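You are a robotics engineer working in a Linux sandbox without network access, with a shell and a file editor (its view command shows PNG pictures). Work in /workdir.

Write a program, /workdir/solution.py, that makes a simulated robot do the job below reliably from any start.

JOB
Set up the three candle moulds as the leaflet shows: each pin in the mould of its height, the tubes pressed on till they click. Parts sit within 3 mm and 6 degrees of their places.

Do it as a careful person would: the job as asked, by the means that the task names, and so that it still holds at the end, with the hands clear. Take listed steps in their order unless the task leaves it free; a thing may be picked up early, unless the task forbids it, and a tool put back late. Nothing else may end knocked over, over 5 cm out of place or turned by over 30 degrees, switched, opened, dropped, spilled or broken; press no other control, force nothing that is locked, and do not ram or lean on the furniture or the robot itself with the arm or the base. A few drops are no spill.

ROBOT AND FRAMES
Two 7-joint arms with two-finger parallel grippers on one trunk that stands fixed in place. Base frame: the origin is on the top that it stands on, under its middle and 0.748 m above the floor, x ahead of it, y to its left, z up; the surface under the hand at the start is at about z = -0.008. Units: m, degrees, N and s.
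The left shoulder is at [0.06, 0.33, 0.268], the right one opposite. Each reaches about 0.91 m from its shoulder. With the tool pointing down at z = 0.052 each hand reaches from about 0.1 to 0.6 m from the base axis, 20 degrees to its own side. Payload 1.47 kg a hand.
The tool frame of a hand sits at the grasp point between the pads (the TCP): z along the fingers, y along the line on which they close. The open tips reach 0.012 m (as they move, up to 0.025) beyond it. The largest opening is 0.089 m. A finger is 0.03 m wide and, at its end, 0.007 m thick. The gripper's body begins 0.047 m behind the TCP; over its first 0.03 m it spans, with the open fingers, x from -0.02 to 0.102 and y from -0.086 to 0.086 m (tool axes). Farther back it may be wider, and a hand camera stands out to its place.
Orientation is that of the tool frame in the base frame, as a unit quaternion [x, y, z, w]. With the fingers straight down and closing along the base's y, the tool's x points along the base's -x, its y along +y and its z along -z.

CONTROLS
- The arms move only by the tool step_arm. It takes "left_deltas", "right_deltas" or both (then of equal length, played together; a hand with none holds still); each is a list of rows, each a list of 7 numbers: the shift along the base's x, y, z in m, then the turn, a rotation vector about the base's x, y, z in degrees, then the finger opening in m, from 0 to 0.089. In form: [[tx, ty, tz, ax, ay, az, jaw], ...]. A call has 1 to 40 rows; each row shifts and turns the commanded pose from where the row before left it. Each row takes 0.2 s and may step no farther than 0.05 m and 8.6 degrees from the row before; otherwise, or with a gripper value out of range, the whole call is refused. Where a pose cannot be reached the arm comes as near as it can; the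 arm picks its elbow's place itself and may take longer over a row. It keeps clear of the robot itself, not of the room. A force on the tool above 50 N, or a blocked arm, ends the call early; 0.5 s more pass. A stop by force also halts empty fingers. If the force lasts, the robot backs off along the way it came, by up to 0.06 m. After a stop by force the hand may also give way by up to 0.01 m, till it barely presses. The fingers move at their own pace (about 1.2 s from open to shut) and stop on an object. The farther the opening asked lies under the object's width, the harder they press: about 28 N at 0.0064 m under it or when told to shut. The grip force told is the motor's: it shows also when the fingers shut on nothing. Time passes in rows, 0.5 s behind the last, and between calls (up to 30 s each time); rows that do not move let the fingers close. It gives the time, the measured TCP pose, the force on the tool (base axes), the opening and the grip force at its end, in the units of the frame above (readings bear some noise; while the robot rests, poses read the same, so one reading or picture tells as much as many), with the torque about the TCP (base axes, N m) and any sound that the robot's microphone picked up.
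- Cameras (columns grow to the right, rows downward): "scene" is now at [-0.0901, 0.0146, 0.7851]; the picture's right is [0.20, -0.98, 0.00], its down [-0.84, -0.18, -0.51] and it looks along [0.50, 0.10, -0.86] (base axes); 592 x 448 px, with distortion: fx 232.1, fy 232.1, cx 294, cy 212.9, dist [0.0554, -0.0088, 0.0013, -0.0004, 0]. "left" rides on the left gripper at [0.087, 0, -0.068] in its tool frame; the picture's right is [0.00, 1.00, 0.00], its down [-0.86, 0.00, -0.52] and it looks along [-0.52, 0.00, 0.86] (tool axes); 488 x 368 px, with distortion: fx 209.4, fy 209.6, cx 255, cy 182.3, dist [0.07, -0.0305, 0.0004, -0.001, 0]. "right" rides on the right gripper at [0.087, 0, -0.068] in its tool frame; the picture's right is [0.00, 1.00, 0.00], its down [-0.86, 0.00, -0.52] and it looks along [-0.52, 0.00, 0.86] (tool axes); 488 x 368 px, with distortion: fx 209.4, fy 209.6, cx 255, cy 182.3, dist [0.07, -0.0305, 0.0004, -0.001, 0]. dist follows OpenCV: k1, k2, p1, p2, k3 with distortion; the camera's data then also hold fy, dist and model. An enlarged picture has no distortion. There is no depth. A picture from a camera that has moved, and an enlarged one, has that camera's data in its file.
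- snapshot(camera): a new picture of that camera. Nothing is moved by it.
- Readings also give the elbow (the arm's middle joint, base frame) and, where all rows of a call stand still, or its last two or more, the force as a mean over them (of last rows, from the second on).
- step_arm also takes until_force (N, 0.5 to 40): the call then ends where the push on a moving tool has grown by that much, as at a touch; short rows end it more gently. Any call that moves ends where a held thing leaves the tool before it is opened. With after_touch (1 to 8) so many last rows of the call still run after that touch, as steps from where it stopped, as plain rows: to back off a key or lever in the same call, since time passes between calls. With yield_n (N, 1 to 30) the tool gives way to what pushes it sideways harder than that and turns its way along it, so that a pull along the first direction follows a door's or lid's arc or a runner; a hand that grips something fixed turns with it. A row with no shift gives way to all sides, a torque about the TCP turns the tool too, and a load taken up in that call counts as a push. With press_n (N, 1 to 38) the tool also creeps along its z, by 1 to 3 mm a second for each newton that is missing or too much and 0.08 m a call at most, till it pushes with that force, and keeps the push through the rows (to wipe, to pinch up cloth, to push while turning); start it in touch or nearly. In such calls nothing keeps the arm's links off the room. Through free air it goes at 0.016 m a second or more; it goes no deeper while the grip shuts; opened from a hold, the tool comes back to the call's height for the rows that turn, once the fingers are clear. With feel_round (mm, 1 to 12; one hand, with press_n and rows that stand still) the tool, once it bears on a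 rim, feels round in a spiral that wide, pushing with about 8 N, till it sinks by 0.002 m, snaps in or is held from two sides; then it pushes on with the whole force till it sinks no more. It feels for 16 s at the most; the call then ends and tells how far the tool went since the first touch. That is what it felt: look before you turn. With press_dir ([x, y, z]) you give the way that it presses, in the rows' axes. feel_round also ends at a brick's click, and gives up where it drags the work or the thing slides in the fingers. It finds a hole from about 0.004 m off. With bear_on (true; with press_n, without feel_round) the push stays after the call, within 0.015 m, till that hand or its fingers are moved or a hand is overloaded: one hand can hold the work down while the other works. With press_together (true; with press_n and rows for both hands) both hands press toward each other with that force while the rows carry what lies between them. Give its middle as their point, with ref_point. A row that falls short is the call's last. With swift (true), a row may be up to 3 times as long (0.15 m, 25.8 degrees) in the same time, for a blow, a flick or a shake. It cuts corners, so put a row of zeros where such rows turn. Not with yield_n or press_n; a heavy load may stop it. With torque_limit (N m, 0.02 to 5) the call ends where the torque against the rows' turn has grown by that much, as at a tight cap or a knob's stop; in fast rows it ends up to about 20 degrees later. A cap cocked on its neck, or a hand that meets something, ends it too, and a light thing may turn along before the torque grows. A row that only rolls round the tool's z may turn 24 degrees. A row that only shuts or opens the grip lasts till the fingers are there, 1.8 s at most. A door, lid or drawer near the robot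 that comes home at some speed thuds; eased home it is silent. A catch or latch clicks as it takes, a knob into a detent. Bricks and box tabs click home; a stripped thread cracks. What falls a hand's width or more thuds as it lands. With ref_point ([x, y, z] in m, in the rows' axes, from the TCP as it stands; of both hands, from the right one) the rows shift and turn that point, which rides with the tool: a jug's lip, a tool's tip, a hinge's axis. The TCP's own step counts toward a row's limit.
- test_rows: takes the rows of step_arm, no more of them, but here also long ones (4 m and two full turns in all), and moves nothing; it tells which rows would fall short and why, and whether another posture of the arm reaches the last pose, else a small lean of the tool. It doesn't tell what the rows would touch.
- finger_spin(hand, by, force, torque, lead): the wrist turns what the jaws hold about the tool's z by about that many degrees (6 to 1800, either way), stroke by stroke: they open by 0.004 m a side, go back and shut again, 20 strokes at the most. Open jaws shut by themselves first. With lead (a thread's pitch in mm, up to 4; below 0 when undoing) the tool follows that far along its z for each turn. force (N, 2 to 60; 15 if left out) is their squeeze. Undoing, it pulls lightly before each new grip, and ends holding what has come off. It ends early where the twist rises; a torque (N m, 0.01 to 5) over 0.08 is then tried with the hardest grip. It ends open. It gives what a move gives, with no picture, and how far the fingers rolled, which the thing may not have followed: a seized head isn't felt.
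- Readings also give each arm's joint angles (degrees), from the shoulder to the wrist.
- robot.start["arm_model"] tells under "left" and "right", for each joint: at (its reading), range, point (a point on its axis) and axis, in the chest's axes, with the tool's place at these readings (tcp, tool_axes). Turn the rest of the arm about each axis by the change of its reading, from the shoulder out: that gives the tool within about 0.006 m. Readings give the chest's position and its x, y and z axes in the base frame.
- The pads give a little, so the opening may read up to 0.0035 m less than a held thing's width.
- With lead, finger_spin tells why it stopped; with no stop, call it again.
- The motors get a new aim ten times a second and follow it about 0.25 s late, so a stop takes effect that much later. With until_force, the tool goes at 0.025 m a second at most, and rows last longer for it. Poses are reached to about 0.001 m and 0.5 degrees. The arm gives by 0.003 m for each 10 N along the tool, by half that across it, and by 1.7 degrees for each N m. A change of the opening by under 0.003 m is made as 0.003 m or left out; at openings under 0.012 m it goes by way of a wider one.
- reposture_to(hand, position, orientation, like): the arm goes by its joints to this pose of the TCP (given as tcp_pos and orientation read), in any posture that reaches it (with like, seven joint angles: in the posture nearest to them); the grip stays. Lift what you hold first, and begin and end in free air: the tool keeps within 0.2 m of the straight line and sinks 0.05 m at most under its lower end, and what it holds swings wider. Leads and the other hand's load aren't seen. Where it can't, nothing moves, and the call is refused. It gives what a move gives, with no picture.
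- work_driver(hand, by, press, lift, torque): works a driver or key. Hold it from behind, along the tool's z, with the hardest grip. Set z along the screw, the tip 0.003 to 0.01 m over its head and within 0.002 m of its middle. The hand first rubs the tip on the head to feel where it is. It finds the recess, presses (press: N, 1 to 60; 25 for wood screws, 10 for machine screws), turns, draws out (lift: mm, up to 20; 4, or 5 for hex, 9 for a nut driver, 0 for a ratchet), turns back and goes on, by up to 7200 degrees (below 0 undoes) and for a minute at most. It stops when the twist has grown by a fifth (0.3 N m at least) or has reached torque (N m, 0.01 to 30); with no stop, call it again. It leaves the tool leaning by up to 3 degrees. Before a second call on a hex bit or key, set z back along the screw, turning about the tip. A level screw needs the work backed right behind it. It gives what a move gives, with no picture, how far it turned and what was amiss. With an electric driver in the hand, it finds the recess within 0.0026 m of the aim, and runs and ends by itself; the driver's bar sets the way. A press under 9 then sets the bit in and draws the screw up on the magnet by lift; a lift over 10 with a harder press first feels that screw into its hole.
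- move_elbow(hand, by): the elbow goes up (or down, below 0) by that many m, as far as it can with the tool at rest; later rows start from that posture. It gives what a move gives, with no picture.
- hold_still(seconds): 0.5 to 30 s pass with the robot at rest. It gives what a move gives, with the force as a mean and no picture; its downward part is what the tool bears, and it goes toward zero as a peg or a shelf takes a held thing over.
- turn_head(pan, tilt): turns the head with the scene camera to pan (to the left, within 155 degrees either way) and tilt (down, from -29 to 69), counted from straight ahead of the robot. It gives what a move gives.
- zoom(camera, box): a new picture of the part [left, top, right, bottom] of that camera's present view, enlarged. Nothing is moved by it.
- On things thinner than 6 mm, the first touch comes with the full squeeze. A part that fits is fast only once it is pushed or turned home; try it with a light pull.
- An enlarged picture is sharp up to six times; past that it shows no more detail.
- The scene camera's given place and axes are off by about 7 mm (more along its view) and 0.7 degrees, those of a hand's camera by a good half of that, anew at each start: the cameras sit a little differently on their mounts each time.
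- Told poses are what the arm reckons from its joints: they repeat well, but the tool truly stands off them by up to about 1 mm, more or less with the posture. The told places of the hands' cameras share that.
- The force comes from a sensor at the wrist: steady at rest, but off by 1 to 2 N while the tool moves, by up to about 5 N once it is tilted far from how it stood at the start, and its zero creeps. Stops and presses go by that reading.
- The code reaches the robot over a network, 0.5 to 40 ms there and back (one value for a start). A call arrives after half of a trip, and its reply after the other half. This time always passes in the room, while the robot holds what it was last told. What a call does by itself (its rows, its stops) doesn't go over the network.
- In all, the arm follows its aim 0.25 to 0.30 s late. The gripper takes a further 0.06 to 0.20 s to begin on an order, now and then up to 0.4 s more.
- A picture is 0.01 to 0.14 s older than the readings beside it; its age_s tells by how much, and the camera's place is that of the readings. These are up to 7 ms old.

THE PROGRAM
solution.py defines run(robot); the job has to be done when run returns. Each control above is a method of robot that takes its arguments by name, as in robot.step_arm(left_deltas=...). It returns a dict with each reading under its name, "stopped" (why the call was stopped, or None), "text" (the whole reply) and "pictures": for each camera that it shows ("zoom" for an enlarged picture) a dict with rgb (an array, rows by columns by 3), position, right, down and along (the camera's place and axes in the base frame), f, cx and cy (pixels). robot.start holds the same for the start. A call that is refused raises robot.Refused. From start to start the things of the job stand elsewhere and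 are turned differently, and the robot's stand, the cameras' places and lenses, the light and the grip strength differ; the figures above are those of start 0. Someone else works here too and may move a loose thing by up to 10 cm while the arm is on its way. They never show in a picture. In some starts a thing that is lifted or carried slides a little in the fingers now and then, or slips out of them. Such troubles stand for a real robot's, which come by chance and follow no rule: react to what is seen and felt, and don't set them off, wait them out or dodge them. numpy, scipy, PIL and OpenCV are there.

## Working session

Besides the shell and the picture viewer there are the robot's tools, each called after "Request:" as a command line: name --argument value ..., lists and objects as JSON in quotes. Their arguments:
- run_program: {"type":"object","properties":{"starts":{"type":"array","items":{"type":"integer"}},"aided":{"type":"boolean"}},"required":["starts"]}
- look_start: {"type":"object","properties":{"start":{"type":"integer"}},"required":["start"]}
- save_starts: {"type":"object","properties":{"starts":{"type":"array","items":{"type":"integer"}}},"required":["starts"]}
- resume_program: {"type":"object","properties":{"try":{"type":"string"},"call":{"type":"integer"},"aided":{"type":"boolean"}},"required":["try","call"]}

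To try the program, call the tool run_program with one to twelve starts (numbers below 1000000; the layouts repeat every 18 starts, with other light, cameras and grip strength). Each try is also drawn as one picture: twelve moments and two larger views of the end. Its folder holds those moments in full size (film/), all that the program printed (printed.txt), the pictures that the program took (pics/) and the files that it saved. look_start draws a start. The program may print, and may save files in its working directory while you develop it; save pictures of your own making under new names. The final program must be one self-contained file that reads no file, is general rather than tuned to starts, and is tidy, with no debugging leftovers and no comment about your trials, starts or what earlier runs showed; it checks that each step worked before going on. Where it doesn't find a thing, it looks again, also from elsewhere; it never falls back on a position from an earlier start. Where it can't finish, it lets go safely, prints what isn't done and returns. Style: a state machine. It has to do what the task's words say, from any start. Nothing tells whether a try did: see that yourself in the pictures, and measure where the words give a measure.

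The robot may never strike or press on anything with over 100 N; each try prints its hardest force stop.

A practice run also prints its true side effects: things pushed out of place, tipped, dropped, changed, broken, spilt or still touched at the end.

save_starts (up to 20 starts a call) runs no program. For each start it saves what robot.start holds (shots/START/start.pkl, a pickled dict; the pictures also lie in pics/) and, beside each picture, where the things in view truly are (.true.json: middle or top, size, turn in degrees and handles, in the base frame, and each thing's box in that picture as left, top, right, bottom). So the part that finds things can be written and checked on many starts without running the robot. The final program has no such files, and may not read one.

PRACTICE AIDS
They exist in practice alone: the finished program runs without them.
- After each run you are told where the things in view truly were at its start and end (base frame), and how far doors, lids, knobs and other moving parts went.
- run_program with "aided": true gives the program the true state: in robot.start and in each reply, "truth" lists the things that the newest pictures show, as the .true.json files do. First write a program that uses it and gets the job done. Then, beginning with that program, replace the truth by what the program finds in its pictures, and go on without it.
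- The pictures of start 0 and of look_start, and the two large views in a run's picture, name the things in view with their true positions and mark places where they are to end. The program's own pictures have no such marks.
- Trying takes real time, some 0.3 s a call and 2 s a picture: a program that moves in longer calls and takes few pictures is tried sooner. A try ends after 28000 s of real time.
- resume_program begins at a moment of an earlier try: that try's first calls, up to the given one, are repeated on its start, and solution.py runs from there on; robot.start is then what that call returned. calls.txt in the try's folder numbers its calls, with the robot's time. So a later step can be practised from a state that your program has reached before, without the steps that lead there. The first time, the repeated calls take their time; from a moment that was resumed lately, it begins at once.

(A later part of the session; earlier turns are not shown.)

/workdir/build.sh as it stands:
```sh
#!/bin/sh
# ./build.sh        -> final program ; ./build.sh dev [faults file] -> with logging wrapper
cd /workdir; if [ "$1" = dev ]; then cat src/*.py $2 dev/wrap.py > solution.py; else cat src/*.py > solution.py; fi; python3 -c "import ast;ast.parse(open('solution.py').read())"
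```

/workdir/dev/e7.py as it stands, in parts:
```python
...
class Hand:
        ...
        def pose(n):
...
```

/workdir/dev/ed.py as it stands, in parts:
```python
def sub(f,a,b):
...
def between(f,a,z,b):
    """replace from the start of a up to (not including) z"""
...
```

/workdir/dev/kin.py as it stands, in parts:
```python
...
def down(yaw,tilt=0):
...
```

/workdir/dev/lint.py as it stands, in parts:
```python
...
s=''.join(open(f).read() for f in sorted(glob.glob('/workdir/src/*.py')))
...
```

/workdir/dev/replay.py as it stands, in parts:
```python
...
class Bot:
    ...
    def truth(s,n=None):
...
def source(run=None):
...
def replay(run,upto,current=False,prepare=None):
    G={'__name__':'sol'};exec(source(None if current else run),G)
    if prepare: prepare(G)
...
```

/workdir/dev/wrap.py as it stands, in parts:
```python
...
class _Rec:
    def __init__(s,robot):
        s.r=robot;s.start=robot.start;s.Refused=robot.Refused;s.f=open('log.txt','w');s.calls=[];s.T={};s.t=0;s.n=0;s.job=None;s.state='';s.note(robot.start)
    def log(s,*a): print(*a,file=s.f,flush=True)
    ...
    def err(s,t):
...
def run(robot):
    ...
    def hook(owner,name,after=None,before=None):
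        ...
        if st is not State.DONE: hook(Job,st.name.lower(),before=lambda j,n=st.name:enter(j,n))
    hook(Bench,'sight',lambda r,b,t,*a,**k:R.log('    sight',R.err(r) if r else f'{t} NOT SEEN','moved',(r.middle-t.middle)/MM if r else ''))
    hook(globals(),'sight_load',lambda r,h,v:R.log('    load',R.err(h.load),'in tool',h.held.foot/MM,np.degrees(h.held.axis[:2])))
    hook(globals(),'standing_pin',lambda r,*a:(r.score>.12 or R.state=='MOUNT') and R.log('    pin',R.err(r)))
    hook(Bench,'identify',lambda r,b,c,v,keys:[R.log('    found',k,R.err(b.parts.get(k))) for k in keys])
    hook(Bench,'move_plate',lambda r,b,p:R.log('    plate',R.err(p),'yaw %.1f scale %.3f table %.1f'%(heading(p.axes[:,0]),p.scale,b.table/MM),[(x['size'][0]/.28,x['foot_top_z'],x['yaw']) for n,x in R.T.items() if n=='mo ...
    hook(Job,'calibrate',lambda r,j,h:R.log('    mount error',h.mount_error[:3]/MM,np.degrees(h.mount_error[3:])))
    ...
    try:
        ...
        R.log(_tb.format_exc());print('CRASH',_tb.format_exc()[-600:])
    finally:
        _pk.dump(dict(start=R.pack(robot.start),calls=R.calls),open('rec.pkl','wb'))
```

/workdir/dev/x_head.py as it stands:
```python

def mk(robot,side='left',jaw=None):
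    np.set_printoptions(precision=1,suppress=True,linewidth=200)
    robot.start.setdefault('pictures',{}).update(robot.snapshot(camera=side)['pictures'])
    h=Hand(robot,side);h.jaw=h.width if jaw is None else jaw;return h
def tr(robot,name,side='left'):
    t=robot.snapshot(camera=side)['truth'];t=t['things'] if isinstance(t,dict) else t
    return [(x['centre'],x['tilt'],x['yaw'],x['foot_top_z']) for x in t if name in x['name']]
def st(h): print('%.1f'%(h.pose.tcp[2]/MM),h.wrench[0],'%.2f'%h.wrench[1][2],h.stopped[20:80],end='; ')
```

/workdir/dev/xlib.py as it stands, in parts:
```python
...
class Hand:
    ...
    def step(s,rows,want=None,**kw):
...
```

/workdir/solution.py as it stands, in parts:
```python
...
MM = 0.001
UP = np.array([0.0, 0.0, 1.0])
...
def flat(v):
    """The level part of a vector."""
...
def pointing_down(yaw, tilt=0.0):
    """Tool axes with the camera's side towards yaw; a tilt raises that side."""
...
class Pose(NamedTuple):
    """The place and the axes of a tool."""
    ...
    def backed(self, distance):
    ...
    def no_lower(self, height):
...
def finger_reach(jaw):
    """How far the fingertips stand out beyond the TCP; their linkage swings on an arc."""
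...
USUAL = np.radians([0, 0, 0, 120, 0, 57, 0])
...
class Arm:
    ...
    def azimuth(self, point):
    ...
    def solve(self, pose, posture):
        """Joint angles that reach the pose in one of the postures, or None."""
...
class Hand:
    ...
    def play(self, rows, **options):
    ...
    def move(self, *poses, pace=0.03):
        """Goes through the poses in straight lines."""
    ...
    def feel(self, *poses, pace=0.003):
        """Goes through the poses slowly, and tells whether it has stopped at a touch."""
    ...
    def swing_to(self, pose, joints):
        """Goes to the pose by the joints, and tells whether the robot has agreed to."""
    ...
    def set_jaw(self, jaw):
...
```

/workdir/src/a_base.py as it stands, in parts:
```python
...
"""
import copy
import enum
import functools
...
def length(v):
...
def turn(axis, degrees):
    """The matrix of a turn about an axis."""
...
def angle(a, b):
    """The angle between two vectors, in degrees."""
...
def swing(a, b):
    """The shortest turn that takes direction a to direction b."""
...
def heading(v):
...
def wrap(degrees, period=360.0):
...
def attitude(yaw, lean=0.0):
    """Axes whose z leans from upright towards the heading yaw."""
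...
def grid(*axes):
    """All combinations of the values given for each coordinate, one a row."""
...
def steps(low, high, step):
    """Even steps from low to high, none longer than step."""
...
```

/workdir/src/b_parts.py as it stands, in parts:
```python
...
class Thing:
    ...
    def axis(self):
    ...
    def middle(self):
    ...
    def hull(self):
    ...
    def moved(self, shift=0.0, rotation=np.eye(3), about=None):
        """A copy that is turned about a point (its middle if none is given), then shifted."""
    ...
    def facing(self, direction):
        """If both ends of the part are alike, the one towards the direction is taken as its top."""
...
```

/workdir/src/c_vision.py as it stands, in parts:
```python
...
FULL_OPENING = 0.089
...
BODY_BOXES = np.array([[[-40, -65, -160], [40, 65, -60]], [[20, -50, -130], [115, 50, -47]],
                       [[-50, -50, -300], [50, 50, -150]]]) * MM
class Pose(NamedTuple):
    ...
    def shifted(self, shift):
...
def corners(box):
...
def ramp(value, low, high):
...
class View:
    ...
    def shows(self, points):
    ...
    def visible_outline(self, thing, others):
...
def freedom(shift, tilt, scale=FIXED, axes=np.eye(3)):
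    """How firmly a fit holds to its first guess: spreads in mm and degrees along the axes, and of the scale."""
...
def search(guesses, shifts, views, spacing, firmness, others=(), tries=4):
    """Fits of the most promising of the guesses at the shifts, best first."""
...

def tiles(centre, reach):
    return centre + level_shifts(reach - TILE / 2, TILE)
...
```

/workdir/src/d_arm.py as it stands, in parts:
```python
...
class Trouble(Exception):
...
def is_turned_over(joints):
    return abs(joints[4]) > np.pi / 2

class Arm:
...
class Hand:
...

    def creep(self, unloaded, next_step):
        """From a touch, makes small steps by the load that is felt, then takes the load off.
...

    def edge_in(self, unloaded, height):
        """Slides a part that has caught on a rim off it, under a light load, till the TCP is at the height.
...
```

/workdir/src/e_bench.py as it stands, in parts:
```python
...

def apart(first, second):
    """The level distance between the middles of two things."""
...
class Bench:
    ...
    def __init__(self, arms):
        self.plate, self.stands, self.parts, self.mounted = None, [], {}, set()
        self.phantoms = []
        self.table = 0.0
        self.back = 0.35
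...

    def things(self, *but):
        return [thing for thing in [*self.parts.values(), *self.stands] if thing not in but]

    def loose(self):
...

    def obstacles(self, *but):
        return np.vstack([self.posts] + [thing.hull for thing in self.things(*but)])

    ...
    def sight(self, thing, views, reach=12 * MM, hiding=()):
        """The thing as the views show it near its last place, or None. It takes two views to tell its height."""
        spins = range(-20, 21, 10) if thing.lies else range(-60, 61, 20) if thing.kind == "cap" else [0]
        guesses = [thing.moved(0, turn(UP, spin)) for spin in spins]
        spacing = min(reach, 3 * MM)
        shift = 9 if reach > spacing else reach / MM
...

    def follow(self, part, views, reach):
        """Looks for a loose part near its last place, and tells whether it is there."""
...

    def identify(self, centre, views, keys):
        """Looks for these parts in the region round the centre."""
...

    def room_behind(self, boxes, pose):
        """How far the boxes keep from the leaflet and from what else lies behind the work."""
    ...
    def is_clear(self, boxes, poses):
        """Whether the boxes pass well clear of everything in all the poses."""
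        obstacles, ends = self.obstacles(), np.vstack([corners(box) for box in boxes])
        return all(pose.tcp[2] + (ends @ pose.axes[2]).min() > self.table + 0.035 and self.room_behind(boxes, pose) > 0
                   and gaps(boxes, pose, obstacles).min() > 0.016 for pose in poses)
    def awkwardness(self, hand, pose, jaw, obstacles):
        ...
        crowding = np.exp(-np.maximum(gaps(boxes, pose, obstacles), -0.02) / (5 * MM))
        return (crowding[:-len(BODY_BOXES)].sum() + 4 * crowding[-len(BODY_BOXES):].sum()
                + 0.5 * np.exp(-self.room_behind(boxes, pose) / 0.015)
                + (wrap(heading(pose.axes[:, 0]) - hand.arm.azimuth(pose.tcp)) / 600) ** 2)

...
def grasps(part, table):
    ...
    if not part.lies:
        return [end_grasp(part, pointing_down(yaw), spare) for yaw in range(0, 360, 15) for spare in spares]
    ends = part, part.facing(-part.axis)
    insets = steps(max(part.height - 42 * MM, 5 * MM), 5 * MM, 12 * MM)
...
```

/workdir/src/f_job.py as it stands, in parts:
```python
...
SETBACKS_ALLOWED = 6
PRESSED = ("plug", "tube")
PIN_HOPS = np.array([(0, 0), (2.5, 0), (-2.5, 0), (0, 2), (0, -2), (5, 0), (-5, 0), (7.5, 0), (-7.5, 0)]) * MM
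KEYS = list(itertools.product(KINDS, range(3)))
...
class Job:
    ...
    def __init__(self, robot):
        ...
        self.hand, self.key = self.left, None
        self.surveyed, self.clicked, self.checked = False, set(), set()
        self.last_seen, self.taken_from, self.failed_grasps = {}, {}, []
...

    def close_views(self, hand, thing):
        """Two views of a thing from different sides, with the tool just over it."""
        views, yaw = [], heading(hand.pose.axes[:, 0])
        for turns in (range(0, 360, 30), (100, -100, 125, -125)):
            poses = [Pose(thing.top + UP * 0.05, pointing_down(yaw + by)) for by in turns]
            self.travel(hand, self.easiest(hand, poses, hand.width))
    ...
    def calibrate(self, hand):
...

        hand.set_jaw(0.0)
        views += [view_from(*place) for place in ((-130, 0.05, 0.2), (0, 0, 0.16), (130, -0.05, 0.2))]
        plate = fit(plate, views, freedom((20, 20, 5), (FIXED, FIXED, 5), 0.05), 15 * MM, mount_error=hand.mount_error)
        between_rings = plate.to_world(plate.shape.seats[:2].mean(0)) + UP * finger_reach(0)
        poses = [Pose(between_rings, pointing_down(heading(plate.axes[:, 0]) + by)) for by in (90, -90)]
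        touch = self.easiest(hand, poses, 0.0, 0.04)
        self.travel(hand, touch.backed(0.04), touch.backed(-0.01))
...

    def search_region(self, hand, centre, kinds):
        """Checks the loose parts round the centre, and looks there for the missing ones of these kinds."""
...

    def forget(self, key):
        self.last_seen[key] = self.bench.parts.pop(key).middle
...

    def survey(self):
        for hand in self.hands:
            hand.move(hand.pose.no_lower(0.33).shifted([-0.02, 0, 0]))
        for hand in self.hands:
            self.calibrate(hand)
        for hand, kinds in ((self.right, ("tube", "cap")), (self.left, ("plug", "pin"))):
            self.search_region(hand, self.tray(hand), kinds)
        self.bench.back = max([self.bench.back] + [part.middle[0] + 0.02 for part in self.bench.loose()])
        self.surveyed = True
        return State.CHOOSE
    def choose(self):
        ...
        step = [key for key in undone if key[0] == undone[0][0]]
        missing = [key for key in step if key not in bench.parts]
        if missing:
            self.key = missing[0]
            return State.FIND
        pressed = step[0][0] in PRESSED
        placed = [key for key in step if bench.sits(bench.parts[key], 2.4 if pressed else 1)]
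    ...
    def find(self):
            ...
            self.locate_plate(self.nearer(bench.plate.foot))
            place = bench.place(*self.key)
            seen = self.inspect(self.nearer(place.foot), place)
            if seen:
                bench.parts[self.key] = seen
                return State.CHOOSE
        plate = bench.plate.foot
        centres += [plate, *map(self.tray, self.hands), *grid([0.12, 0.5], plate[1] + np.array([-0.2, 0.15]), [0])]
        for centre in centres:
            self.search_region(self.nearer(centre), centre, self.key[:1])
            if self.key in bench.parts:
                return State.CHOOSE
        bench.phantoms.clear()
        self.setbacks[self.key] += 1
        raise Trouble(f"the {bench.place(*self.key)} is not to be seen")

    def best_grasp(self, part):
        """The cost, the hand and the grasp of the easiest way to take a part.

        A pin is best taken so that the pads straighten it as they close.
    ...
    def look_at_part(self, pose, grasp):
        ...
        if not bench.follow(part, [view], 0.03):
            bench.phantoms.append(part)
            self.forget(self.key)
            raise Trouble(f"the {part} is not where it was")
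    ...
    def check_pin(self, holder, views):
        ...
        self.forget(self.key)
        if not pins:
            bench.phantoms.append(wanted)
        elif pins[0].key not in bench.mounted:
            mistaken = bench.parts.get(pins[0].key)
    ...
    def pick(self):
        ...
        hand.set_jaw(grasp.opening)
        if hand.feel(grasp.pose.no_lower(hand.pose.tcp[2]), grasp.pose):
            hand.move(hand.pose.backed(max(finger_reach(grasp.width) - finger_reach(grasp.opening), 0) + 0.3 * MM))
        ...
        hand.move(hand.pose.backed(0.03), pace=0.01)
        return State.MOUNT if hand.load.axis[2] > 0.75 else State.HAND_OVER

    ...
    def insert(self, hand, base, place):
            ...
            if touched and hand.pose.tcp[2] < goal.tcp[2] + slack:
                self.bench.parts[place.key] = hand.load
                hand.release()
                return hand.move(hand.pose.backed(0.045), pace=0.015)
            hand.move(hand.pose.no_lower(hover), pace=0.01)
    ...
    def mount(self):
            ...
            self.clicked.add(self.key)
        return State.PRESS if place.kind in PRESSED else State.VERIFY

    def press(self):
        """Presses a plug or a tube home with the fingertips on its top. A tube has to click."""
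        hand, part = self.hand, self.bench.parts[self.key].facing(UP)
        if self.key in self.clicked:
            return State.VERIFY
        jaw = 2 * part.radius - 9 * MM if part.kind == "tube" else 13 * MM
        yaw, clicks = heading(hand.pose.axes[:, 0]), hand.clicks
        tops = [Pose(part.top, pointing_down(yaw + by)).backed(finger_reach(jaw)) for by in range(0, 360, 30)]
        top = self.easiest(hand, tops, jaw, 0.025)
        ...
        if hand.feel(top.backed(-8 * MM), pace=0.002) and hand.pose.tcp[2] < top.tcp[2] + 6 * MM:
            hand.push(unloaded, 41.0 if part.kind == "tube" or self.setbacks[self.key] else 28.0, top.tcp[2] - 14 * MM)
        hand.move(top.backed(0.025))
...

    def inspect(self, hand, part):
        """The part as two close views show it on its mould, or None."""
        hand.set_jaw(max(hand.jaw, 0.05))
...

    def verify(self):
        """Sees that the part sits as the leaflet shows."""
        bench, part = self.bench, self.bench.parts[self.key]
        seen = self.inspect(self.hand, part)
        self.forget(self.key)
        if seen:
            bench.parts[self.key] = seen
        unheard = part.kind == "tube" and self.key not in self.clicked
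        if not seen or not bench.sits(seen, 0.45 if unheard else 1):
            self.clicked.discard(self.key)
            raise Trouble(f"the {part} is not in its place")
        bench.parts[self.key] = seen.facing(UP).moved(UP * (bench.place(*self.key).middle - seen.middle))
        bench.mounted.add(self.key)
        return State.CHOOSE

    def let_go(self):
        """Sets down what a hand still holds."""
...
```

```bash
cd /workdir && grep -n "^== PICK ('cap'" runs/022_start74/log.txt | head -1; grep -B3 "^== PICK ('cap'" runs/022_start74/log.txt | head -4 | cut -c1-150; grep -c REFUSED runs/022_start74/log.txt
cat src/*.py dev/x_head.py > solution.py; cat >> solution.py <<'E'
def run(robot):
    h=mk(robot)
    h.move(h.pose.no_lower(.2))
    t=robot.snapshot(camera='scene')['truth'];t=t['things'] if isinstance(t,dict) else t
    t2=robot.snapshot(camera='left')['truth'];t+=t2['things'] if isinstance(t2,dict) else t2
    T={x['name']:x for x in t if 'mould tube' in x['name']}
    for n,x in T.items():
        p=np.r_[x['centre'][:2],x['foot_top_z'][1]];jaw=x['size'][0]-.009
        for yaw in (-60,0,45,90):
            top=Pose(p,pointing_down(h.arm.azimuth(p)+yaw)).backed(finger_reach(jaw))
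            q=h.arm.solve(top.no_lower(.18),USUAL)
            if q is None or h.arm.solve(top,USUAL) is None: continue
            h.swing_to(top.no_lower(.18),q);h.set_jaw(jaw);h.move(top.backed(.01));un=h.wrench
            h.feel(top.backed(-.008),pace=.002);out=[]
            for i in range(16):
                f=h.wrench[0]-un[0]
                h.play([np.r_[(np.clip(0.3*flat(f),-2,2)-UP*np.clip(.4*(41-f[2]),-1,3))*MM,0,0,0],np.zeros(6)]);out.append(round(h.wrench[0][2]))
                if h.stopped: out.append(h.stopped[50:80]);break
            print(n[0],yaw,*out)
            h.move(top.no_lower(.18))
E
```

```text
731:== PICK ('cap', 1) t 751.6 cpu 61
  #499 751.6 l repo [433.7  41.7 135.9] yaw -100 [ 37   7   0 125   0  48 -62] F [-0.3, 0.4, 0.5]  w 50.5/0  
  #500 zoom l 
    sight large tube [432.5  41.9  46.7] tilt 0.1 sc 0.87 err [ 0.5 -0.1 -0.3] ttilt 0 moved [-0.7  0.3 -0.7]
== PICK ('cap', 1) t 751.6 cpu 61
0
```

Request:
resume_program --try "022_start74" --call 500 --aided true

```text
start 74: the program ran to its end; ended at 1025 s after 223 calls; force stops 1, the hardest at 53 N; side effects: none; picture: runs/027_start74/film.png
truly, at the start (base frame, m): mould plate middle [0.354, 0.087, -0.001], turned -30.0 degrees; small mould plug middle [0.356, 0.367, 0.006], turned -98.0 degrees; short wick pin middle [0.245, 0.313, 0.027], turned -98.0 degrees; small centring cap middle [0.472, -0.238, 0.002], turned 4.0 degrees; medium mould plug middle [0.345, 0.292, 0.006], turned -98.0 degrees; medium wick pin middle [0.264, 0.448, 0.035], turned -98.0 degrees; medium centring cap middle [0.386, -0.243, 0.002], turned 4.0 degrees; large mould plug middle [0.366, 0.442, 0.006], turned -98.0 degrees; long wick pin middle [0.253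, 0.38, 0.042], turned -98.0 degrees; large centring cap middle [0.3, -0.249, 0.002], turned 4.0 degrees; small mould tube middle [0.395, -0.338, 0.008], turned 14.0 degrees; medium mould tube middle [0.294, -0.155, 0.027], turned 4.0 degrees; large mould tube middle [0.391, -0.178, 0.018], turned 89.0 degrees; tube tray middle [0.383, -0.196, -0.003], turned 4.0 degrees; leaflet middle [0.62, 0.224, 0.124], turned -88.0 degrees; yellow t-shirt middle [0.632, -0.28, 0.025], its own corners (two of the hem, then the upper outer ends) [[0.537, -0.316, -0.005], [0.629, -0.315, -0.007], [0.704, -0.348, -0.005], [0.594, -0.186, -0.008]], the middle of its top edge [0.725, -0.235, 0.002], 23% lying open
truly, at the end (base frame, m): mould plate middle [0.355, 0.087, -0.001], turned -30.0 degrees; small mould plug middle [0.278, 0.131, 0.011], turned -97.0 degrees; short wick pin middle [0.277, 0.131, 0.04], turned -99.0 degrees; small centring cap middle [0.472, -0.238, 0.002], turned 4.0 degrees; medium mould plug middle [0.355, 0.087, 0.011], turned -97.0 degrees; medium wick pin middle [0.357, 0.086, 0.047], turned -97.0 degrees; medium centring cap middle [0.386, -0.243, 0.002], turned 4.0 degrees; large mould plug middle [0.433, 0.042, 0.011], turned -63.0 degrees; long wick pin middle [0.434, 0.044, 0.055], turned -123.0 degrees; large centring cap middle [0.3, -0.249, 0.002], turned 4.0 degrees; small mould tube middle [0.278, 0.131, 0.032], turned -60.0 degrees; medium mould tube middle [0.355, 0.087, 0.04], turned 5.0 degrees; large mould tube middle [0.433, 0.042, 0.047], turned -63.0 degrees; leaflet middle [0.62, 0.224, 0.124], turned -88.0 degrees; tube tray middle [0.383, -0.196, -0.003], turned 4.0 degrees; plug tray middle [0.313, 0.373, 0.001], turned -98.0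 degrees
s -60 7 14 21 25 34 38 42 40 39 41 41 43 40 42 39 44
s 0 8 14 21 26 31 37 40 42 41 40 42 42 41 41 41 41
s 45 7 15 21 26 31 38 40 39 41 40 40 40 39 42 42 39
s 90 7 14 19 25 31 38 42 40 39 41 41 40 43 36 47 8 the tool; the commanded pose i
m -60 7 13 17 25 29 32 39 40 36 35 49 42 38 41 33 10 l passed its limit at 53 N (th
m 0 8 13 19 23 28 35 37 39 40 42 41 40 43 40 42 42
m 45 7 13 19 24 30 33 38 41 35 44 41 40 36 40 43 40
m 90 7 13 19 22 32 34 38 40 4 the tool; the commanded pose i
l -60 6 11 17 20 28 31 33 7 the tool; the commanded pose i
l 0 6 9 16 20 23 28 31 31 41 38 45 37 40 41 41 41
l 45 6 11 15 22 26 30 35 38 41 4 the tool; the commanded pose i
l 90 6 11 14 21 26 7 the tool; the commanded pose i
```

```bash
cd /workdir && cat dev/ed.py
python3 - <<'E'
import sys;sys.path.insert(0,'dev')
from ed import *
# twist-in
between('d','    def creep(self','    def edge_in(self','''    def creep(self, unloaded, next_step, twist=False):
        """From a touch, makes small steps by the load that is felt, then takes the load off.

        next_step gets the force and the torque, and gives a shift in mm or None at the end.
        With twist, the held part is turned to and fro after each step.
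        """
        start, ordered = self.pose.tcp, np.zeros(3)
        turns = np.outer([6, 6, -6, -6, -6, -6, 6, 6, 0] if twist else [0], [0, 0, 0, 0, 0, 1])
        pivot = dict(ref_point=(self.load.foot - start).tolist()) if twist else {}
        for _ in range(24):
            shift = next_step(*(self.wrench - unloaded))
            if shift is None:
                break
            self.play([np.r_[shift * MM, 0, 0, 0], *turns], **pivot)
            ordered = self.pose.tcp - start if self.stopped else ordered + shift * MM
        self.play(self.rows_through([self.pose.shifted(self.pose.tcp - start - ordered)], 0.01))
        self.check_hold()

    def push(self, unloaded, limit, height, twist=False):
        """Pushes down, giving way sideways, till the force or the TCP's height is reached or something clicks."""
        clicks = self.clicks

        def next_step(force, _):
            if force[2] > limit or self.clicks > clicks or self.pose.tcp[2] < height:
                return None
            return np.clip(0.3 * flat(force), -2, 2) - UP * np.clip(0.7 * (limit - force[2]) + 1, 1.5, 3)

        self.creep(unloaded, next_step, twist)

''')
sub('d','return abs(joints[4]) > np.pi / 2','return abs(joints[4]) > np.radians(130)')
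sub('f','PRESSED = ("plug", "tube")\n','')
sub('f','pressed = step[0][0] in PRESSED','pressed = step[0][0] == "tube"')
sub('f','State.PRESS if place.kind in PRESSED else','State.PRESS if place.kind == "tube" else')
sub('f','''                self.bench.parts[place.key] = hand.load
                hand.release()
                return hand.move''','''                if place.kind == "plug":
                    hand.push(unloaded, 11.0, below - 2 * MM, twist=True)
                self.bench.parts[place.key] = hand.load
                hand.release()
                return hand.move''')
sub('f','''"""Presses a plug or a tube home with the fingertips on its top. A tube has to click."""
        hand, part =''','''"""Presses a tube on with the fingertips on its rim, till it clicks."""
        hand, tube =''')
sub('f','jaw = 2 * part.radius - 9 * MM if part.kind == "tube" else 13 * MM','jaw = 2 * tube.radius - 9 * MM')
sub('f','tops = [Pose(part.top, pointing','tops = [Pose(tube.top, pointing')
sub('f','41.0 if part.kind == "tube" or self.setbacks[self.key] else 28.0','39.0')
# calibration touch
sub('f','        hand.set_jaw(0.0)\n','        hand.set_jaw(0.04)\n')
sub('f','UP * finger_reach(0)','UP * finger_reach(hand.width)')
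sub('f','''for by in (90, -90)]
        touch = self.easiest(hand, poses, 0.0, 0.04)''','''for by in (0, 180)]
        touch = self.easiest(hand, poses, hand.width, 0.04)''')
# study
sub('e','''        spins = range(-20, 21, 10) if thing.lies else range(-60, 61, 20) if thing.kind == "cap" else [0]
        guesses = [thing.moved(0, turn(UP, spin)) for spin in spins]
''','''        spins = range(-20, 21, 10) if thing.lies else range(-80, 81, 20) if thing.kind == "cap" else [0]
        guesses = [thing.moved(0, turn(UP if thing.lies else thing.axis, spin)) for spin in spins]
''')
sub('e','''    def follow(self, part''','''    def study(self, part, views):
        """The part as the views show it, however it lies and whatever it rests on; or None."""
        def evidence(thing):
            edges = sum(len(view.visible_outline(thing, others)[0]) for view in views)
            return edges * (thing.score - SEEN) * (1.25 if thing is near else 1)

        near, others = self.sight(part, views), self.things(part)
        if part.kind == "pin":
            return near
        fits = [near, *(self.sight(guess, views, 3 * MM) for guess in tumble(part, views, others))]
        return max(filter(None, fits), key=evidence, default=None)

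    def follow(self, part''')
sub('e','''    def things(self, *but):
        return [thing for thing in [*self.parts.values(), *self.stands] if thing not in but]
''','''    def things(self, but=None):
        parts = [part for part in self.parts.values() if not but or part.key != but.key]
        return parts + [stand for stand in self.stands if stand is not but]
''')
sub('e','''    def obstacles(self, *but):
        return np.vstack([self.posts] + [thing.hull for thing in self.things(*but)])''','''    def obstacles(self):
        return np.vstack([self.posts] + [thing.hull for thing in self.things()])''')
sub('c','''def tiles(centre, reach):''','''def tumble(part, views, others):
    """The best fits of a part near its place: with its top up, on its side, and with its top down."""
    shifts = grid(steps(-16, 16, 4), steps(-16, 16, 4), steps(-16, 24, 4)) * MM
    for leans in ((0, 18, 36), (54, 72, 90, 108, 126), (144, 162, 180)):
        guesses = [part.moved(0, attitude(yaw, lean) @ part.axes.T) for lean in leans
                   for yaw in steps(0, 360, 18 / max(np.sin(np.radians(lean)), 0.05))[1:]]
        yield search(guesses, shifts, views, 4 * MM, freedom((9, 9, 9), (15, 15, 15)), others, tries=3)[0]


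def tiles(centre, reach):''')
E
grep -n "things(" src/*.py | cut -c1-150; cat dev/errs.py | head -20; sed -n 1,40p dev/v1.py
```

```text
def sub(f,a,b):
    f='/workdir/'+f if '/' in f else __import__('glob').glob(f'/workdir/src/{f}_*.py')[0]
    s=open(f).read();assert s.count(a)==1,(f,s.count(a),a[:80]);open(f,'w').write(s.replace(a,b))
def between(f,a,z,b):
    """replace from the start of a up to (not including) z"""
    f='/workdir/'+f if '/' in f else __import__('glob').glob(f'/workdir/src/{f}_*.py')[0]
    s=open(f).read();assert s.count(a)==1,(f,s.count(a),a[:80]);i=s.index(a);j=s.index(z,i+1) if z else len(s);open(f,'w').write(s[:i]+b+s[j:])
src/e_bench.py:43:    def things(self, but=None):
src/e_bench.py:51:        return np.vstack([self.posts] + [thing.hull for thing in self.things()])
src/e_bench.py:72:        return [thing for thing in self.things() if thing.kind in ("stand", "plug") and thing.axis[2] > 0.9]
src/e_bench.py:108:        best = search(guesses, level_shifts(reach, spacing), views, spacing, firmness, [*self.things(thing), *hiding], 2)[0]
src/e_bench.py:117:        near, others = self.sight(part, views), self.things(part)
src/e_bench.py:134:        others = [thing for thing in self.things() if self.holder(thing) is not holder]
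src/e_bench.py:140:        plate, others = self.plate, self.things()
src/f_job.py:411:        return base if rate(bench.plate, [view], [*bench.things(), hand.load]) > 1.6 * SEEN and reach == MM else None
import sys,re,glob,collections,numpy as np
np.set_printoptions(precision=1,suppress=True)
for f in sorted(sum((glob.glob(f'/workdir/runs/{r}*/log.txt') for r in sys.argv[1:]),[])):
    E=collections.defaultdict(list)
    for l in open(f):
        m=re.search(r'#\d+ [\d.]+ (\w) .*yaw (-?\d+)',l)
        if m: h=m[1];y=np.radians(int(m[2]))
        if l.startswith('=='): st=l.split()[1]
        m=re.search(r'load \w+ (\w+) .*err \[([^]]*)\]',l)
        if m and st=='MOUNT':
            e=np.array(m[2].split(),float);E[m[1]+h].append([e[0]*np.cos(y)+e[1]*np.sin(y),-e[0]*np.sin(y)+e[1]*np.cos(y),e[2]])
    print(f.split('/')[-2][4:],*[f'{k}{np.median(v,0)}±{np.abs(v-np.median(v,0)).max():.1f}' for k,v in E.items()])
import sys,time;sys.path.insert(0,'/workdir/dev')
from ds import *
for _f in ('a_base','b_parts','c_vision'): exec(compile(open(f'/workdir/src/{_f}.py').read(),f'/workdir/src/{_f}.py','exec'))
np.set_printoptions(precision=2,suppress=True,linewidth=200)
STARTS=(37,38,39,40,41,42,43,44,45,46,47,50,53)
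NAME={'plug':'%s mould plug','tube':'%s mould tube','cap':'%s centring cap','pin':'%s wick pin'}
def name(k,i): return NAME[k]%(('short','medium','long') if k=='pin' else SIZES)[i]
CAL=pickle.load(open('/workdir/dev/cal.pkl','rb'))
def mk(e,err=np.zeros(6)):
    h=e['hand'];r=e['reading'];v=View(e['pic'],err[:6],Pose(np.array(r[h+'_tcp_pos']),Rotation.from_quat(r[h+'_orientation']).as_matrix()),r[h+'_grip_width']);v.e=e;return v
def views(n,*tags,d=None): return [mk(e,CAL[n][e['hand']][0]) for e in d or load(n) if e['tag'] in tags]
def draw(v,things,z=1,mask=False,edges=False):
    o=v.rgb.copy()
    if edges: o[v.cells(v.edges)]=(0,255,0)
    if mask: o[(cv2.dilate(v.free,np.ones((3,3),np.uint8))>0)&(v.free==0)]=(0,255,255)
    o=cv2.resize(o,None,fx=z,fy=z)
    for t in things:
        for p in v.project(t.outline(v.eye)[0])[0]: cv2.circle(o,tuple(int(x) for x in ((p+.5)*z-.5)*8),6,(255,0,255),-1,cv2.LINE_AA,3)
    return o
```

```bash
cd /workdir && cat > dev/t_study.py <<'E'
import sys,time;sys.path.insert(0,'/workdir/dev')
from replay import *
N={'__name__':'new'};exec(source(),N)
NAME={'plug':'%s mould plug','tube':'%s mould tube','cap':'%s centring cap'}
def prep(G):
    old=G['Bench'].sight
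    def sight(b,t,views,*a,**k):
        r=old(b,t,views,*a,**k)
        if len(views)==2 and t.kind in NAME and 'hiding' not in k:
            nb=N['Bench'].__new__(N['Bench']);nb.__dict__=b.__dict__;t0=time.time()
            oth=nb.things(t);near=nb.sight(t,views);fits=[near]+[nb.sight(g,views,.003) for g in N['tumble'](t,views,oth)]
            ev=lambda f:(f.score-.25)*sum(len(v.visible_outline(f,oth)[0]) for v in views)
            import inspect;bot=[f.frame.f_locals['bot'] for f in inspect.stack() if f.function=='replay'][0]
            x=bot.truth()[NAME[t.kind]%N['SIZES'][t.size]]
            print(bot.n,t,'tt',x['tilt'],'|'.join('-' if not f else 'e%.0f t%.0f s%.2f v%.0f'%(np.linalg.norm(f.middle-x['centre'])*1e3,N['angle'](f.axis,N['UP']),f.score,ev(f)) for f in fits),'%.1fs'%(time.time()-t0))
        return r
    G['Bench'].sight=sight
for run in sys.argv[1:]:
    try: replay(run,10000,prepare=prep)
    except Exception as e: print(repr(e))
E
(python3 dev/t_study.py 024_start76 > /tmp/o1 &  python3 dev/t_study.py 022_start73 > /tmp/o2; wait); cat /tmp/o1 /tmp/o2
```

```text
62 small plug tt 0 e1 t1 s0.65 v103|e1 t1 s0.65 v103|e13 t141 s0.62 v38|e13 t178 s0.72 v48 1.5s
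Setback in MOUNT: the small plug slipped out of the left hand.
76 small plug tt 9 -|-|-|- 1.7s
88 medium plug tt 0 e1 t1 s0.69 v131|e1 t1 s0.69 v130|e14 t142 s0.59 v42|e13 t179 s0.79 v60 1.5s
122 medium plug tt 0 e2 t1 s0.77 v150|e2 t1 s0.77 v150|e14 t133 s0.58 v40|e11 t177 s0.76 v57 1.7s
127 large plug tt 0 e1 t1 s0.73 v157|e1 t1 s0.74 v161|e15 t138 s0.61 v48|e13 t179 s0.73 v58 1.6s
156 large plug tt 0 e1 t1 s0.70 v145|e1 t1 s0.70 v145|e17 t130 s0.58 v44|e11 t178 s0.77 v63 1.8s
161 small plug tt 9 e12 t174 s0.70 v47|e1 t9 s0.71 v117|e11 t147 s0.61 v39|e12 t172 s0.69 v47 1.4s
Setback in HAND_OVER: the right hand did not get hold of the small plug.
Setback in LET_GO: the left hand has no clear way to [0.2 0.2 0.2].
Setback in PICK: the small plug is not where it was.
UnboundLocalError("cannot access local variable 'place' where it is not associated with a value")
62 medium plug tt 0 e1 t1 s0.71 v137|e1 t1 s0.73 v144|e14 t139 s0.60 v39|e13 t180 s0.81 v61 1.6s
91 medium plug tt 0 e1 t1 s0.77 v150|e1 t2 s0.76 v150|e14 t132 s0.59 v39|e12 t177 s0.78 v56 1.7s
96 small plug tt 0 e1 t1 s0.72 v123|e1 t1 s0.71 v122|e12 t136 s0.58 v33|e13 t179 s0.73 v49 1.5s
126 small plug tt 0 e1 t1 s0.77 v132|e1 t1 s0.77 v135|e13 t132 s0.62 v39|e12 t176 s0.74 v49 1.6s
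132 large plug tt 0 e1 t1 s0.70 v146|e1 t1 s0.71 v149|e15 t138 s0.59 v43|e12 t178 s0.65 v46 1.6s
164 large plug tt 0 e1 t1 s0.70 v145|e1 t1 s0.71 v147|e18 t135 s0.50 v30|e12 t177 s0.71 v53 1.8s
Setback in MOUNT: the small pin does not go home.
281 medium tube tt 0 e1 t0 s0.67 v110|e1 t0 s0.68 v112|-|e1 t180 s0.68 v112 1.6s
308 medium tube tt 0 e0 t0 s0.85 v131|e0 t0 s0.85 v129|-|e0 t180 s0.74 v104 1.6s
313 large tube tt 0 e1 t0 s0.66 v124|e1 t0 s0.67 v126|-|e1 t180 s0.68 v127 1.7s
340 large tube tt 0 e1 t0 s0.87 v162|e1 t0 s0.87 v162|-|e1 t180 s0.73 v124 1.7s
347 small tube tt 90 e0 t90 s0.60 v65|-|e0 t90 s0.60 v65|- 1.5s
390 small tube tt 180 e1 t0 s0.87 v109|e1 t0 s0.88 v110|-|e1 t180 s0.78 v93 1.5s
400 small cap tt 0 e1 t1 s0.69 v144|e1 t1 s0.69 v142|e2 t136 s0.33 v29|e1 t150 s0.39 v49 1.9s
426 small cap tt 0 e1 t0 s0.86 v164|e1 t1 s0.85 v164|e1 t49 s0.37 v28|e2 t178 s0.46 v59 1.9s
431 medium cap tt 0 e1 t1 s0.74 v180|e1 t1 s0.74 v181|e1 t127 s0.30 v18|e2 t164 s0.31 v22 2.0s
459 medium cap tt 0 e1 t0 s0.84 v184|e1 t1 s0.85 v185|e2 t125 s0.34 v25|e1 t165 s0.36 v35 2.0s
464 large cap tt 0 e0 t0 s0.69 v176|e0 t1 s0.69 v176|e1 t126 s0.27 v10|e3 t175 s0.34 v40 1.9s
Setback in PICK: the fingers did not get round the large cap.
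Setback in PICK: the large cap is not where it was.
482 large cap tt 0 e1 t0 s0.70 v179|e1 t1 s0.70 v180|e1 t126 s0.29 v16|e4 t175 s0.37 v51 1.9s
506 large cap tt 0 e1 t0 s0.84 v211|e1 t0 s0.84 v212|e2 t123 s0.33 v26|e2 t156 s0.38 v48 1.9s
512 small cap tt 0 e1 t1 s0.83 v167|e1 t2 s0.82 v165|e3 t119 s0.36 v26|e1 t167 s0.39 v41 1.8s
516 medium cap tt 0 e1 t0 s0.85 v191|e1 t0 s0.84 v191|e1 t124 s0.35 v28|e2 t165 s0.38 v43 1.9s
520 large cap tt 0 e1 t0 s0.82 v207|e1 t0 s0.82 v207|e3 t123 s0.32 v23|e1 t158 s0.39 v51 2.0s
All three moulds are set up.
```

```bash
cd /workdir && python3 - <<'E'
import sys;sys.path.insert(0,'dev')
from ed import *
sub('e','        self.phantoms = []\n','')
between('e','    def identify(self','    def room_behind','''    def note_stands(self, centre, views):
        """Notes where the pins' stands are in the region round the centre."""
        free = self.free_holders()
        self.stands = [stand for stand in self.stands if stand not in free or length(flat(stand.foot - centre)) > REGION]
        for stand in sweep("stand", 0, self.plate.scale, tiles(flat(centre) + UP * (self.table + 2 * MM), REGION), views):
            if stand.score > 0.6 * SEEN and all(apart(stand, other) > 0.02 for other in self.stands):
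                self.stands.append(stand)

    def candidates(self, keys, centre, views, heights):
        """What looks like these parts in the region round the centre, at these heights over the table; best first."""
        spots = [spot for z in heights for spot in tiles(flat(centre) + UP * (self.table + z), REGION)]
        found = []
        if any(kind == "pin" for kind, _ in keys):
            self.note_stands(centre, views)
            found = [pin for holder in self.free_holders() for pin in self.pins_in(holder, views, SEEN / 2)]
        for key in keys:
            if key[0] != "pin" or len(keys) == 1:
                found += [part for part in sweep(*key, self.plate.scale, spots, views, self.things()) if part.score > SEEN]
        return sorted((part for part in found if part.key in keys), key=lambda part: -part.score)

    def is_new(self, part, refuted=()):
        """Whether a candidate is not just a known thing that looks much the same."""
        alike = ("plug", "cap") if part.kind in ("plug", "cap") else (part.kind,)
        if "plug" in alike and apart(part, self.place("ring", part.size)) < 0.01:
            return False
        return all(apart(part, other) > max(0.6 * (part.radius + other.radius), 0.01)
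                   for other in [*self.parts.values(), *refuted] if other.kind in alike)

''')
sub('e','''        return (crowding[:-len(BODY_BOXES)].sum() + 4 * crowding[-len(BODY_BOXES):].sum()
''','''        return (crowding[:-len(BODY_BOXES)].sum() + 4 * crowding[-len(BODY_BOXES):].sum()
                + ramp(self.table - lowest(boxes, pose), -0.01, 0.02) * 3
''')
sub('e','''        obstacles, ends = self.obstacles(), np.vstack([corners(box) for box in boxes])
        return all(pose.tcp[2] + (ends @ pose.axes[2]).min() > self.table + 0.035 and''','''        obstacles = self.obstacles()
        return all(lowest(boxes, pose) > self.table + 0.035 and''')
sub('e','''def apart(first''','''def lowest(boxes, pose):
    """The height of the lowest corner of a tool's boxes."""
    return pose.tcp[2] + (boxes * pose.axes[2]).min(1).sum(1).min()


def apart(first''')
sub('e','''        return [end_grasp(part, pointing_down(yaw), spare) for yaw in range(0, 360, 15) for spare in spares]
''','''        upward = part.axis * np.sign(part.axis[2])
        lean = swing(UP, upward if angle(UP, upward) > 10 else UP)
        return [end_grasp(part, lean @ pointing_down(yaw), spare) for yaw in range(0, 360, 15) for spare in spares]
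''')
between('f','    def search_region(self','    def forget(self','''    def region_views(self, hand, centre):
        """Views of the region round the centre, by which the places of the loose parts there are checked."""
        hand.set_jaw(FULL_OPENING)
        views = list(self.overviews(hand, centre))
        for part in self.bench.loose() if len(views) > 1 else []:
            if length(flat(part.middle - centre)) < REGION and not self.bench.follow(part, views, 0.03):
                self.forget(part.key)
        return views

    def inspect(self, hand, part, rise=0.0):
        """Takes two close views of where the part should be, notes it as it is seen, and tells whether it is there."""
        bench = self.bench
        hand.set_jaw(max(hand.jaw, 0.05))
        views, holder = self.close_views(hand, part, rise), bench.holder(part)
        if holder:
            seen = next((pin for pin in bench.pins_in(holder, views) if pin.size == part.size), None)
        else:
            seen = bench.study(part, views)
        if seen:
            bench.parts[part.key] = seen
        return seen is not None

''')
sub('f','''    def close_views(self, hand, thing):
        """Two views of a thing from different sides, with the tool just over it."""''','''    def close_views(self, hand, thing, rise=0.0):
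        """Two views of a thing from different sides, with the tool just over it or by the rise higher."""''')
sub('f','Pose(thing.top + UP * 0.05, pointing_down(yaw + by)) for by in turns]','Pose(over, pointing_down(yaw + by)) for by in turns]')
sub('f','''        views, yaw = [], heading(hand.pose.axes[:, 0])
''','''        views, yaw = [], heading(hand.pose.axes[:, 0])
        over = flat(thing.middle) + UP * (thing.hull[:, 2].max() + 0.05 + rise)
''')
sub('f','''            self.search_region(hand, self.tray(hand), kinds)
        self.bench.back = max([self.bench.back] + [part.middle[0] + 0.02 for part in self.bench.loose()])
''','''            keys, centre = [key for key in KEYS if key[0] in kinds], self.tray(hand)
            for part in bench.candidates(keys, centre, self.region_views(hand, centre), [2 * MM]):
                if bench.is_new(part):
                    bench.parts.setdefault(part.key, part)
        bench.back = max([bench.back] + [part.middle[0] + 0.02 for part in bench.loose()])
''')
sub('f','''    def survey(self):
''','''    def survey(self):
        """Finds the plate, then the parts on the trays beside it."""
        bench = self.bench
''')
sub('f','''        missing = [key for key in step if key not in bench.parts]
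        if missing:
            self.key = missing[0]
            return State.FIND
''','''        missing = sorted((key for key in step if key not in bench.parts), key=self.setbacks.get)
        step = [key for key in step if key in bench.parts]
        if missing and not (step and missing[0] in self.sought):
            self.key = missing[0]
            return State.FIND
''')
sub('f','self.surveyed, self.clicked, self.checked = False, set(), set()','self.surveyed, self.sought, self.clicked, self.checked = False, set(), set(), set()')
between('f','''            place = bench.place(*self.key)
            seen = self.inspect(self.nearer''','    def best_grasp','''            place = bench.place(*self.key)
            if self.inspect(self.nearer(place.foot), place, 0.025):
                return State.CHOOSE
        plate, refuted = bench.plate.foot, []
        centres += [plate, *map(self.tray, self.hands), *grid([0.12, 0.5], plate[1] + np.array([-0.2, 0.15]), [0])]
        for centre in centres:
            views = self.region_views(self.nearer(centre), centre)
            candidates = bench.candidates([self.key], centre, views, [2 * MM, 12 * MM]) if views else []
            for part in itertools.islice((part for part in candidates if bench.is_new(part, refuted)), 3):
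                with contextlib.suppress(OutOfReach):
                    if self.inspect(self.nearer(part.middle), part, 0.025):
                        return State.CHOOSE
                refuted.append(part)
        self.sought.add(self.key)
        self.setbacks[self.key] += 1
        raise Trouble(f"the {bench.place(*self.key)} is not to be seen")

''')
sub('a','import copy\n','import contextlib\nimport copy\n')
sub('f','''            bench.phantoms.append(part)
''','')
sub('f','''        if not pins:
            bench.phantoms.append(wanted)
        elif pins[0].key not in bench.mounted:''','''        if pins and pins[0].key not in bench.mounted:''')
sub('f','hand.feel(grasp.pose.no_lower(hand.pose.tcp[2]), grasp.pose):','hand.feel(grasp.pose.backed(0.045), grasp.pose):')
sub('f','return State.MOUNT if hand.load.axis[2] > 0.75 else','return State.MOUNT if hand.held.axis[2] < -0.75 else')
between('f','''    def inspect(self, hand, part):
        """The part as two''','    def let_go','''    def verify(self):
        """Sees that the part sits as the leaflet shows."""
        bench, part = self.bench, self.bench.parts[self.key]
        there = self.inspect(self.hand, part)
        seen, unheard = bench.parts[self.key], part.kind == "tube" and self.key not in self.clicked
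        if not there:
            self.forget(self.key)
        if not there or not bench.sits(seen, 0.45 if unheard else 1):
            bench.mounted.discard(self.key)
            self.clicked.discard(self.key)
            raise Trouble(f"the {part} is not in its place")
        bench.parts[self.key] = seen.facing(UP).moved(UP * (bench.place(*self.key).middle - seen.middle))
        bench.mounted.add(self.key)
        return State.CHOOSE

''')
sub('f','''        finally:
            while hand.held and''','''        finally:
            if hand.held:
                hand.move(Pose(hand.pose.tcp, swing(hand.pose.axes[:, 2], -UP) @ hand.pose.axes))
            while hand.held and''')
sub('dev/wrap.py',"""    hook(Bench,'identify',lambda r,b,c,v,keys:[R.log('    found',k,R.err(b.parts.get(k))) for k in keys])
""","""    hook(Bench,'candidates',lambda r,b,keys,*a:[R.log('    cand',R.err(p),'new' if b.is_new(p) else '') for k in keys for p in [q for q in r if q.key==k][:1 if len(keys)>1 else 5]])
    hook(Bench,'study',lambda r,b,t,v:(setattr(R,'quiet',False),R.log('    study',R.err(r))),before=lambda *a:setattr(R,'quiet',True))
""")
sub('dev/wrap.py',"hook(Bench,'sight',lambda r,b,t,*a,**k:R.log(","hook(Bench,'sight',lambda r,b,t,*a,**k:R.quiet or R.log(")
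sub('dev/wrap.py',"s.state='';","s.state='';s.quiet=False;")
E
cat > dev/f_drop.py <<'E'

_RNG=None;_DONE=set();DROP_P=dict(plug=.35,pin=.6,tube=.35,cap=.5)
def FAULTS(R,m,k):
    global _RNG
    if _RNG is None: _RNG=np.random.default_rng(int(R.start['left_tcp_pos'][0]*1e4+R.start['pictures']['left']['f']*100))
    j=R.job
    if m!='reposture_to' or R.state!='MOUNT' or k['hand']!=j.hand.side or not j.hand.held or j.key in _DONE: return
    h=j.hand
    if length(flat(h.pose.tcp-k['position']))<.1 or length(flat(j.bench.place(*j.key).foot-k['position']))>.03 or k['position'][2]>.26: return
    _DONE.add(j.key)
    if _RNG.uniform()>DROP_P[j.key[0]]: return
    f=_RNG.uniform(.1,.9);q=h.joints*(1-f)+f*np.radians(k['like']);p=h.arm.forward(q)[0]
    R.r.reposture_to(hand=h.side,position=p.tcp.tolist(),like=np.degrees(q).tolist(),orientation=Rotation.from_matrix(p.axes).as_quat().tolist())
    R.r.step_arm(**{h.side+'_deltas':[[0]*6+[h.width+.012]]})
    R.log('FAULT drop',j.key,p.tcp/MM)
    return R.r.step_arm(**{h.side+'_deltas':[[0]*6+[h.jaw]]})
E
python3 dev/lint.py; ./build.sh dev dev/f_drop.py; grep -n "views else\|def candidates" -A1 src/e_bench.py | head; python3 -c "import pyflakes" 
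```

```text
attrs never read set()
unknown attrs set()
long lines [648] total 1777
150:    def candidates(self, keys, centre, views, heights):
151-        """What looks like these parts in the region round the centre, at these heights over the table; best first."""Traceback (most recent call last):
  File "<string>", line 1, in <module>
    import pyflakes
ModuleNotFoundError: No module named 'pyflakes'
```

```bash
cd /workdir && python3 - <<'E'
import sys;sys.path.insert(0,'dev')
from ed import *
between('f','''        for centre in centres:
            views = self.region_views''','        self.sought.add','''        for centre in centres:
            with contextlib.suppress(OutOfReach):
                if self.search_region(centre, refuted):
                    return State.CHOOSE
''')
sub('f','''        views = list(self.overviews(hand, centre))
''','''        views = list(self.overviews(hand, centre))
        if not views:
            raise OutOfReach(f"the {hand.side} hand cannot look at {centre.round(2)}")
''')
sub('f','''    def forget(self, key):''','''    def search_region(self, centre, refuted):
        """Looks closely at what resembles the wanted part round the centre, and tells whether it is found."""
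        views = self.region_views(self.nearer(centre), centre)
        candidates = self.bench.candidates([self.key], centre, views, [2 * MM, 12 * MM])
        for part in itertools.islice((part for part in candidates if self.bench.is_new(part, refuted)), 3):
            refuted.append(part)
            with contextlib.suppress(OutOfReach):
                if self.inspect(self.nearer(part.middle), part, 0.025):
                    return True
        return False

    def forget(self, key):''')
E
./build.sh dev dev/f_drop.py
```

```text
(no output)
```

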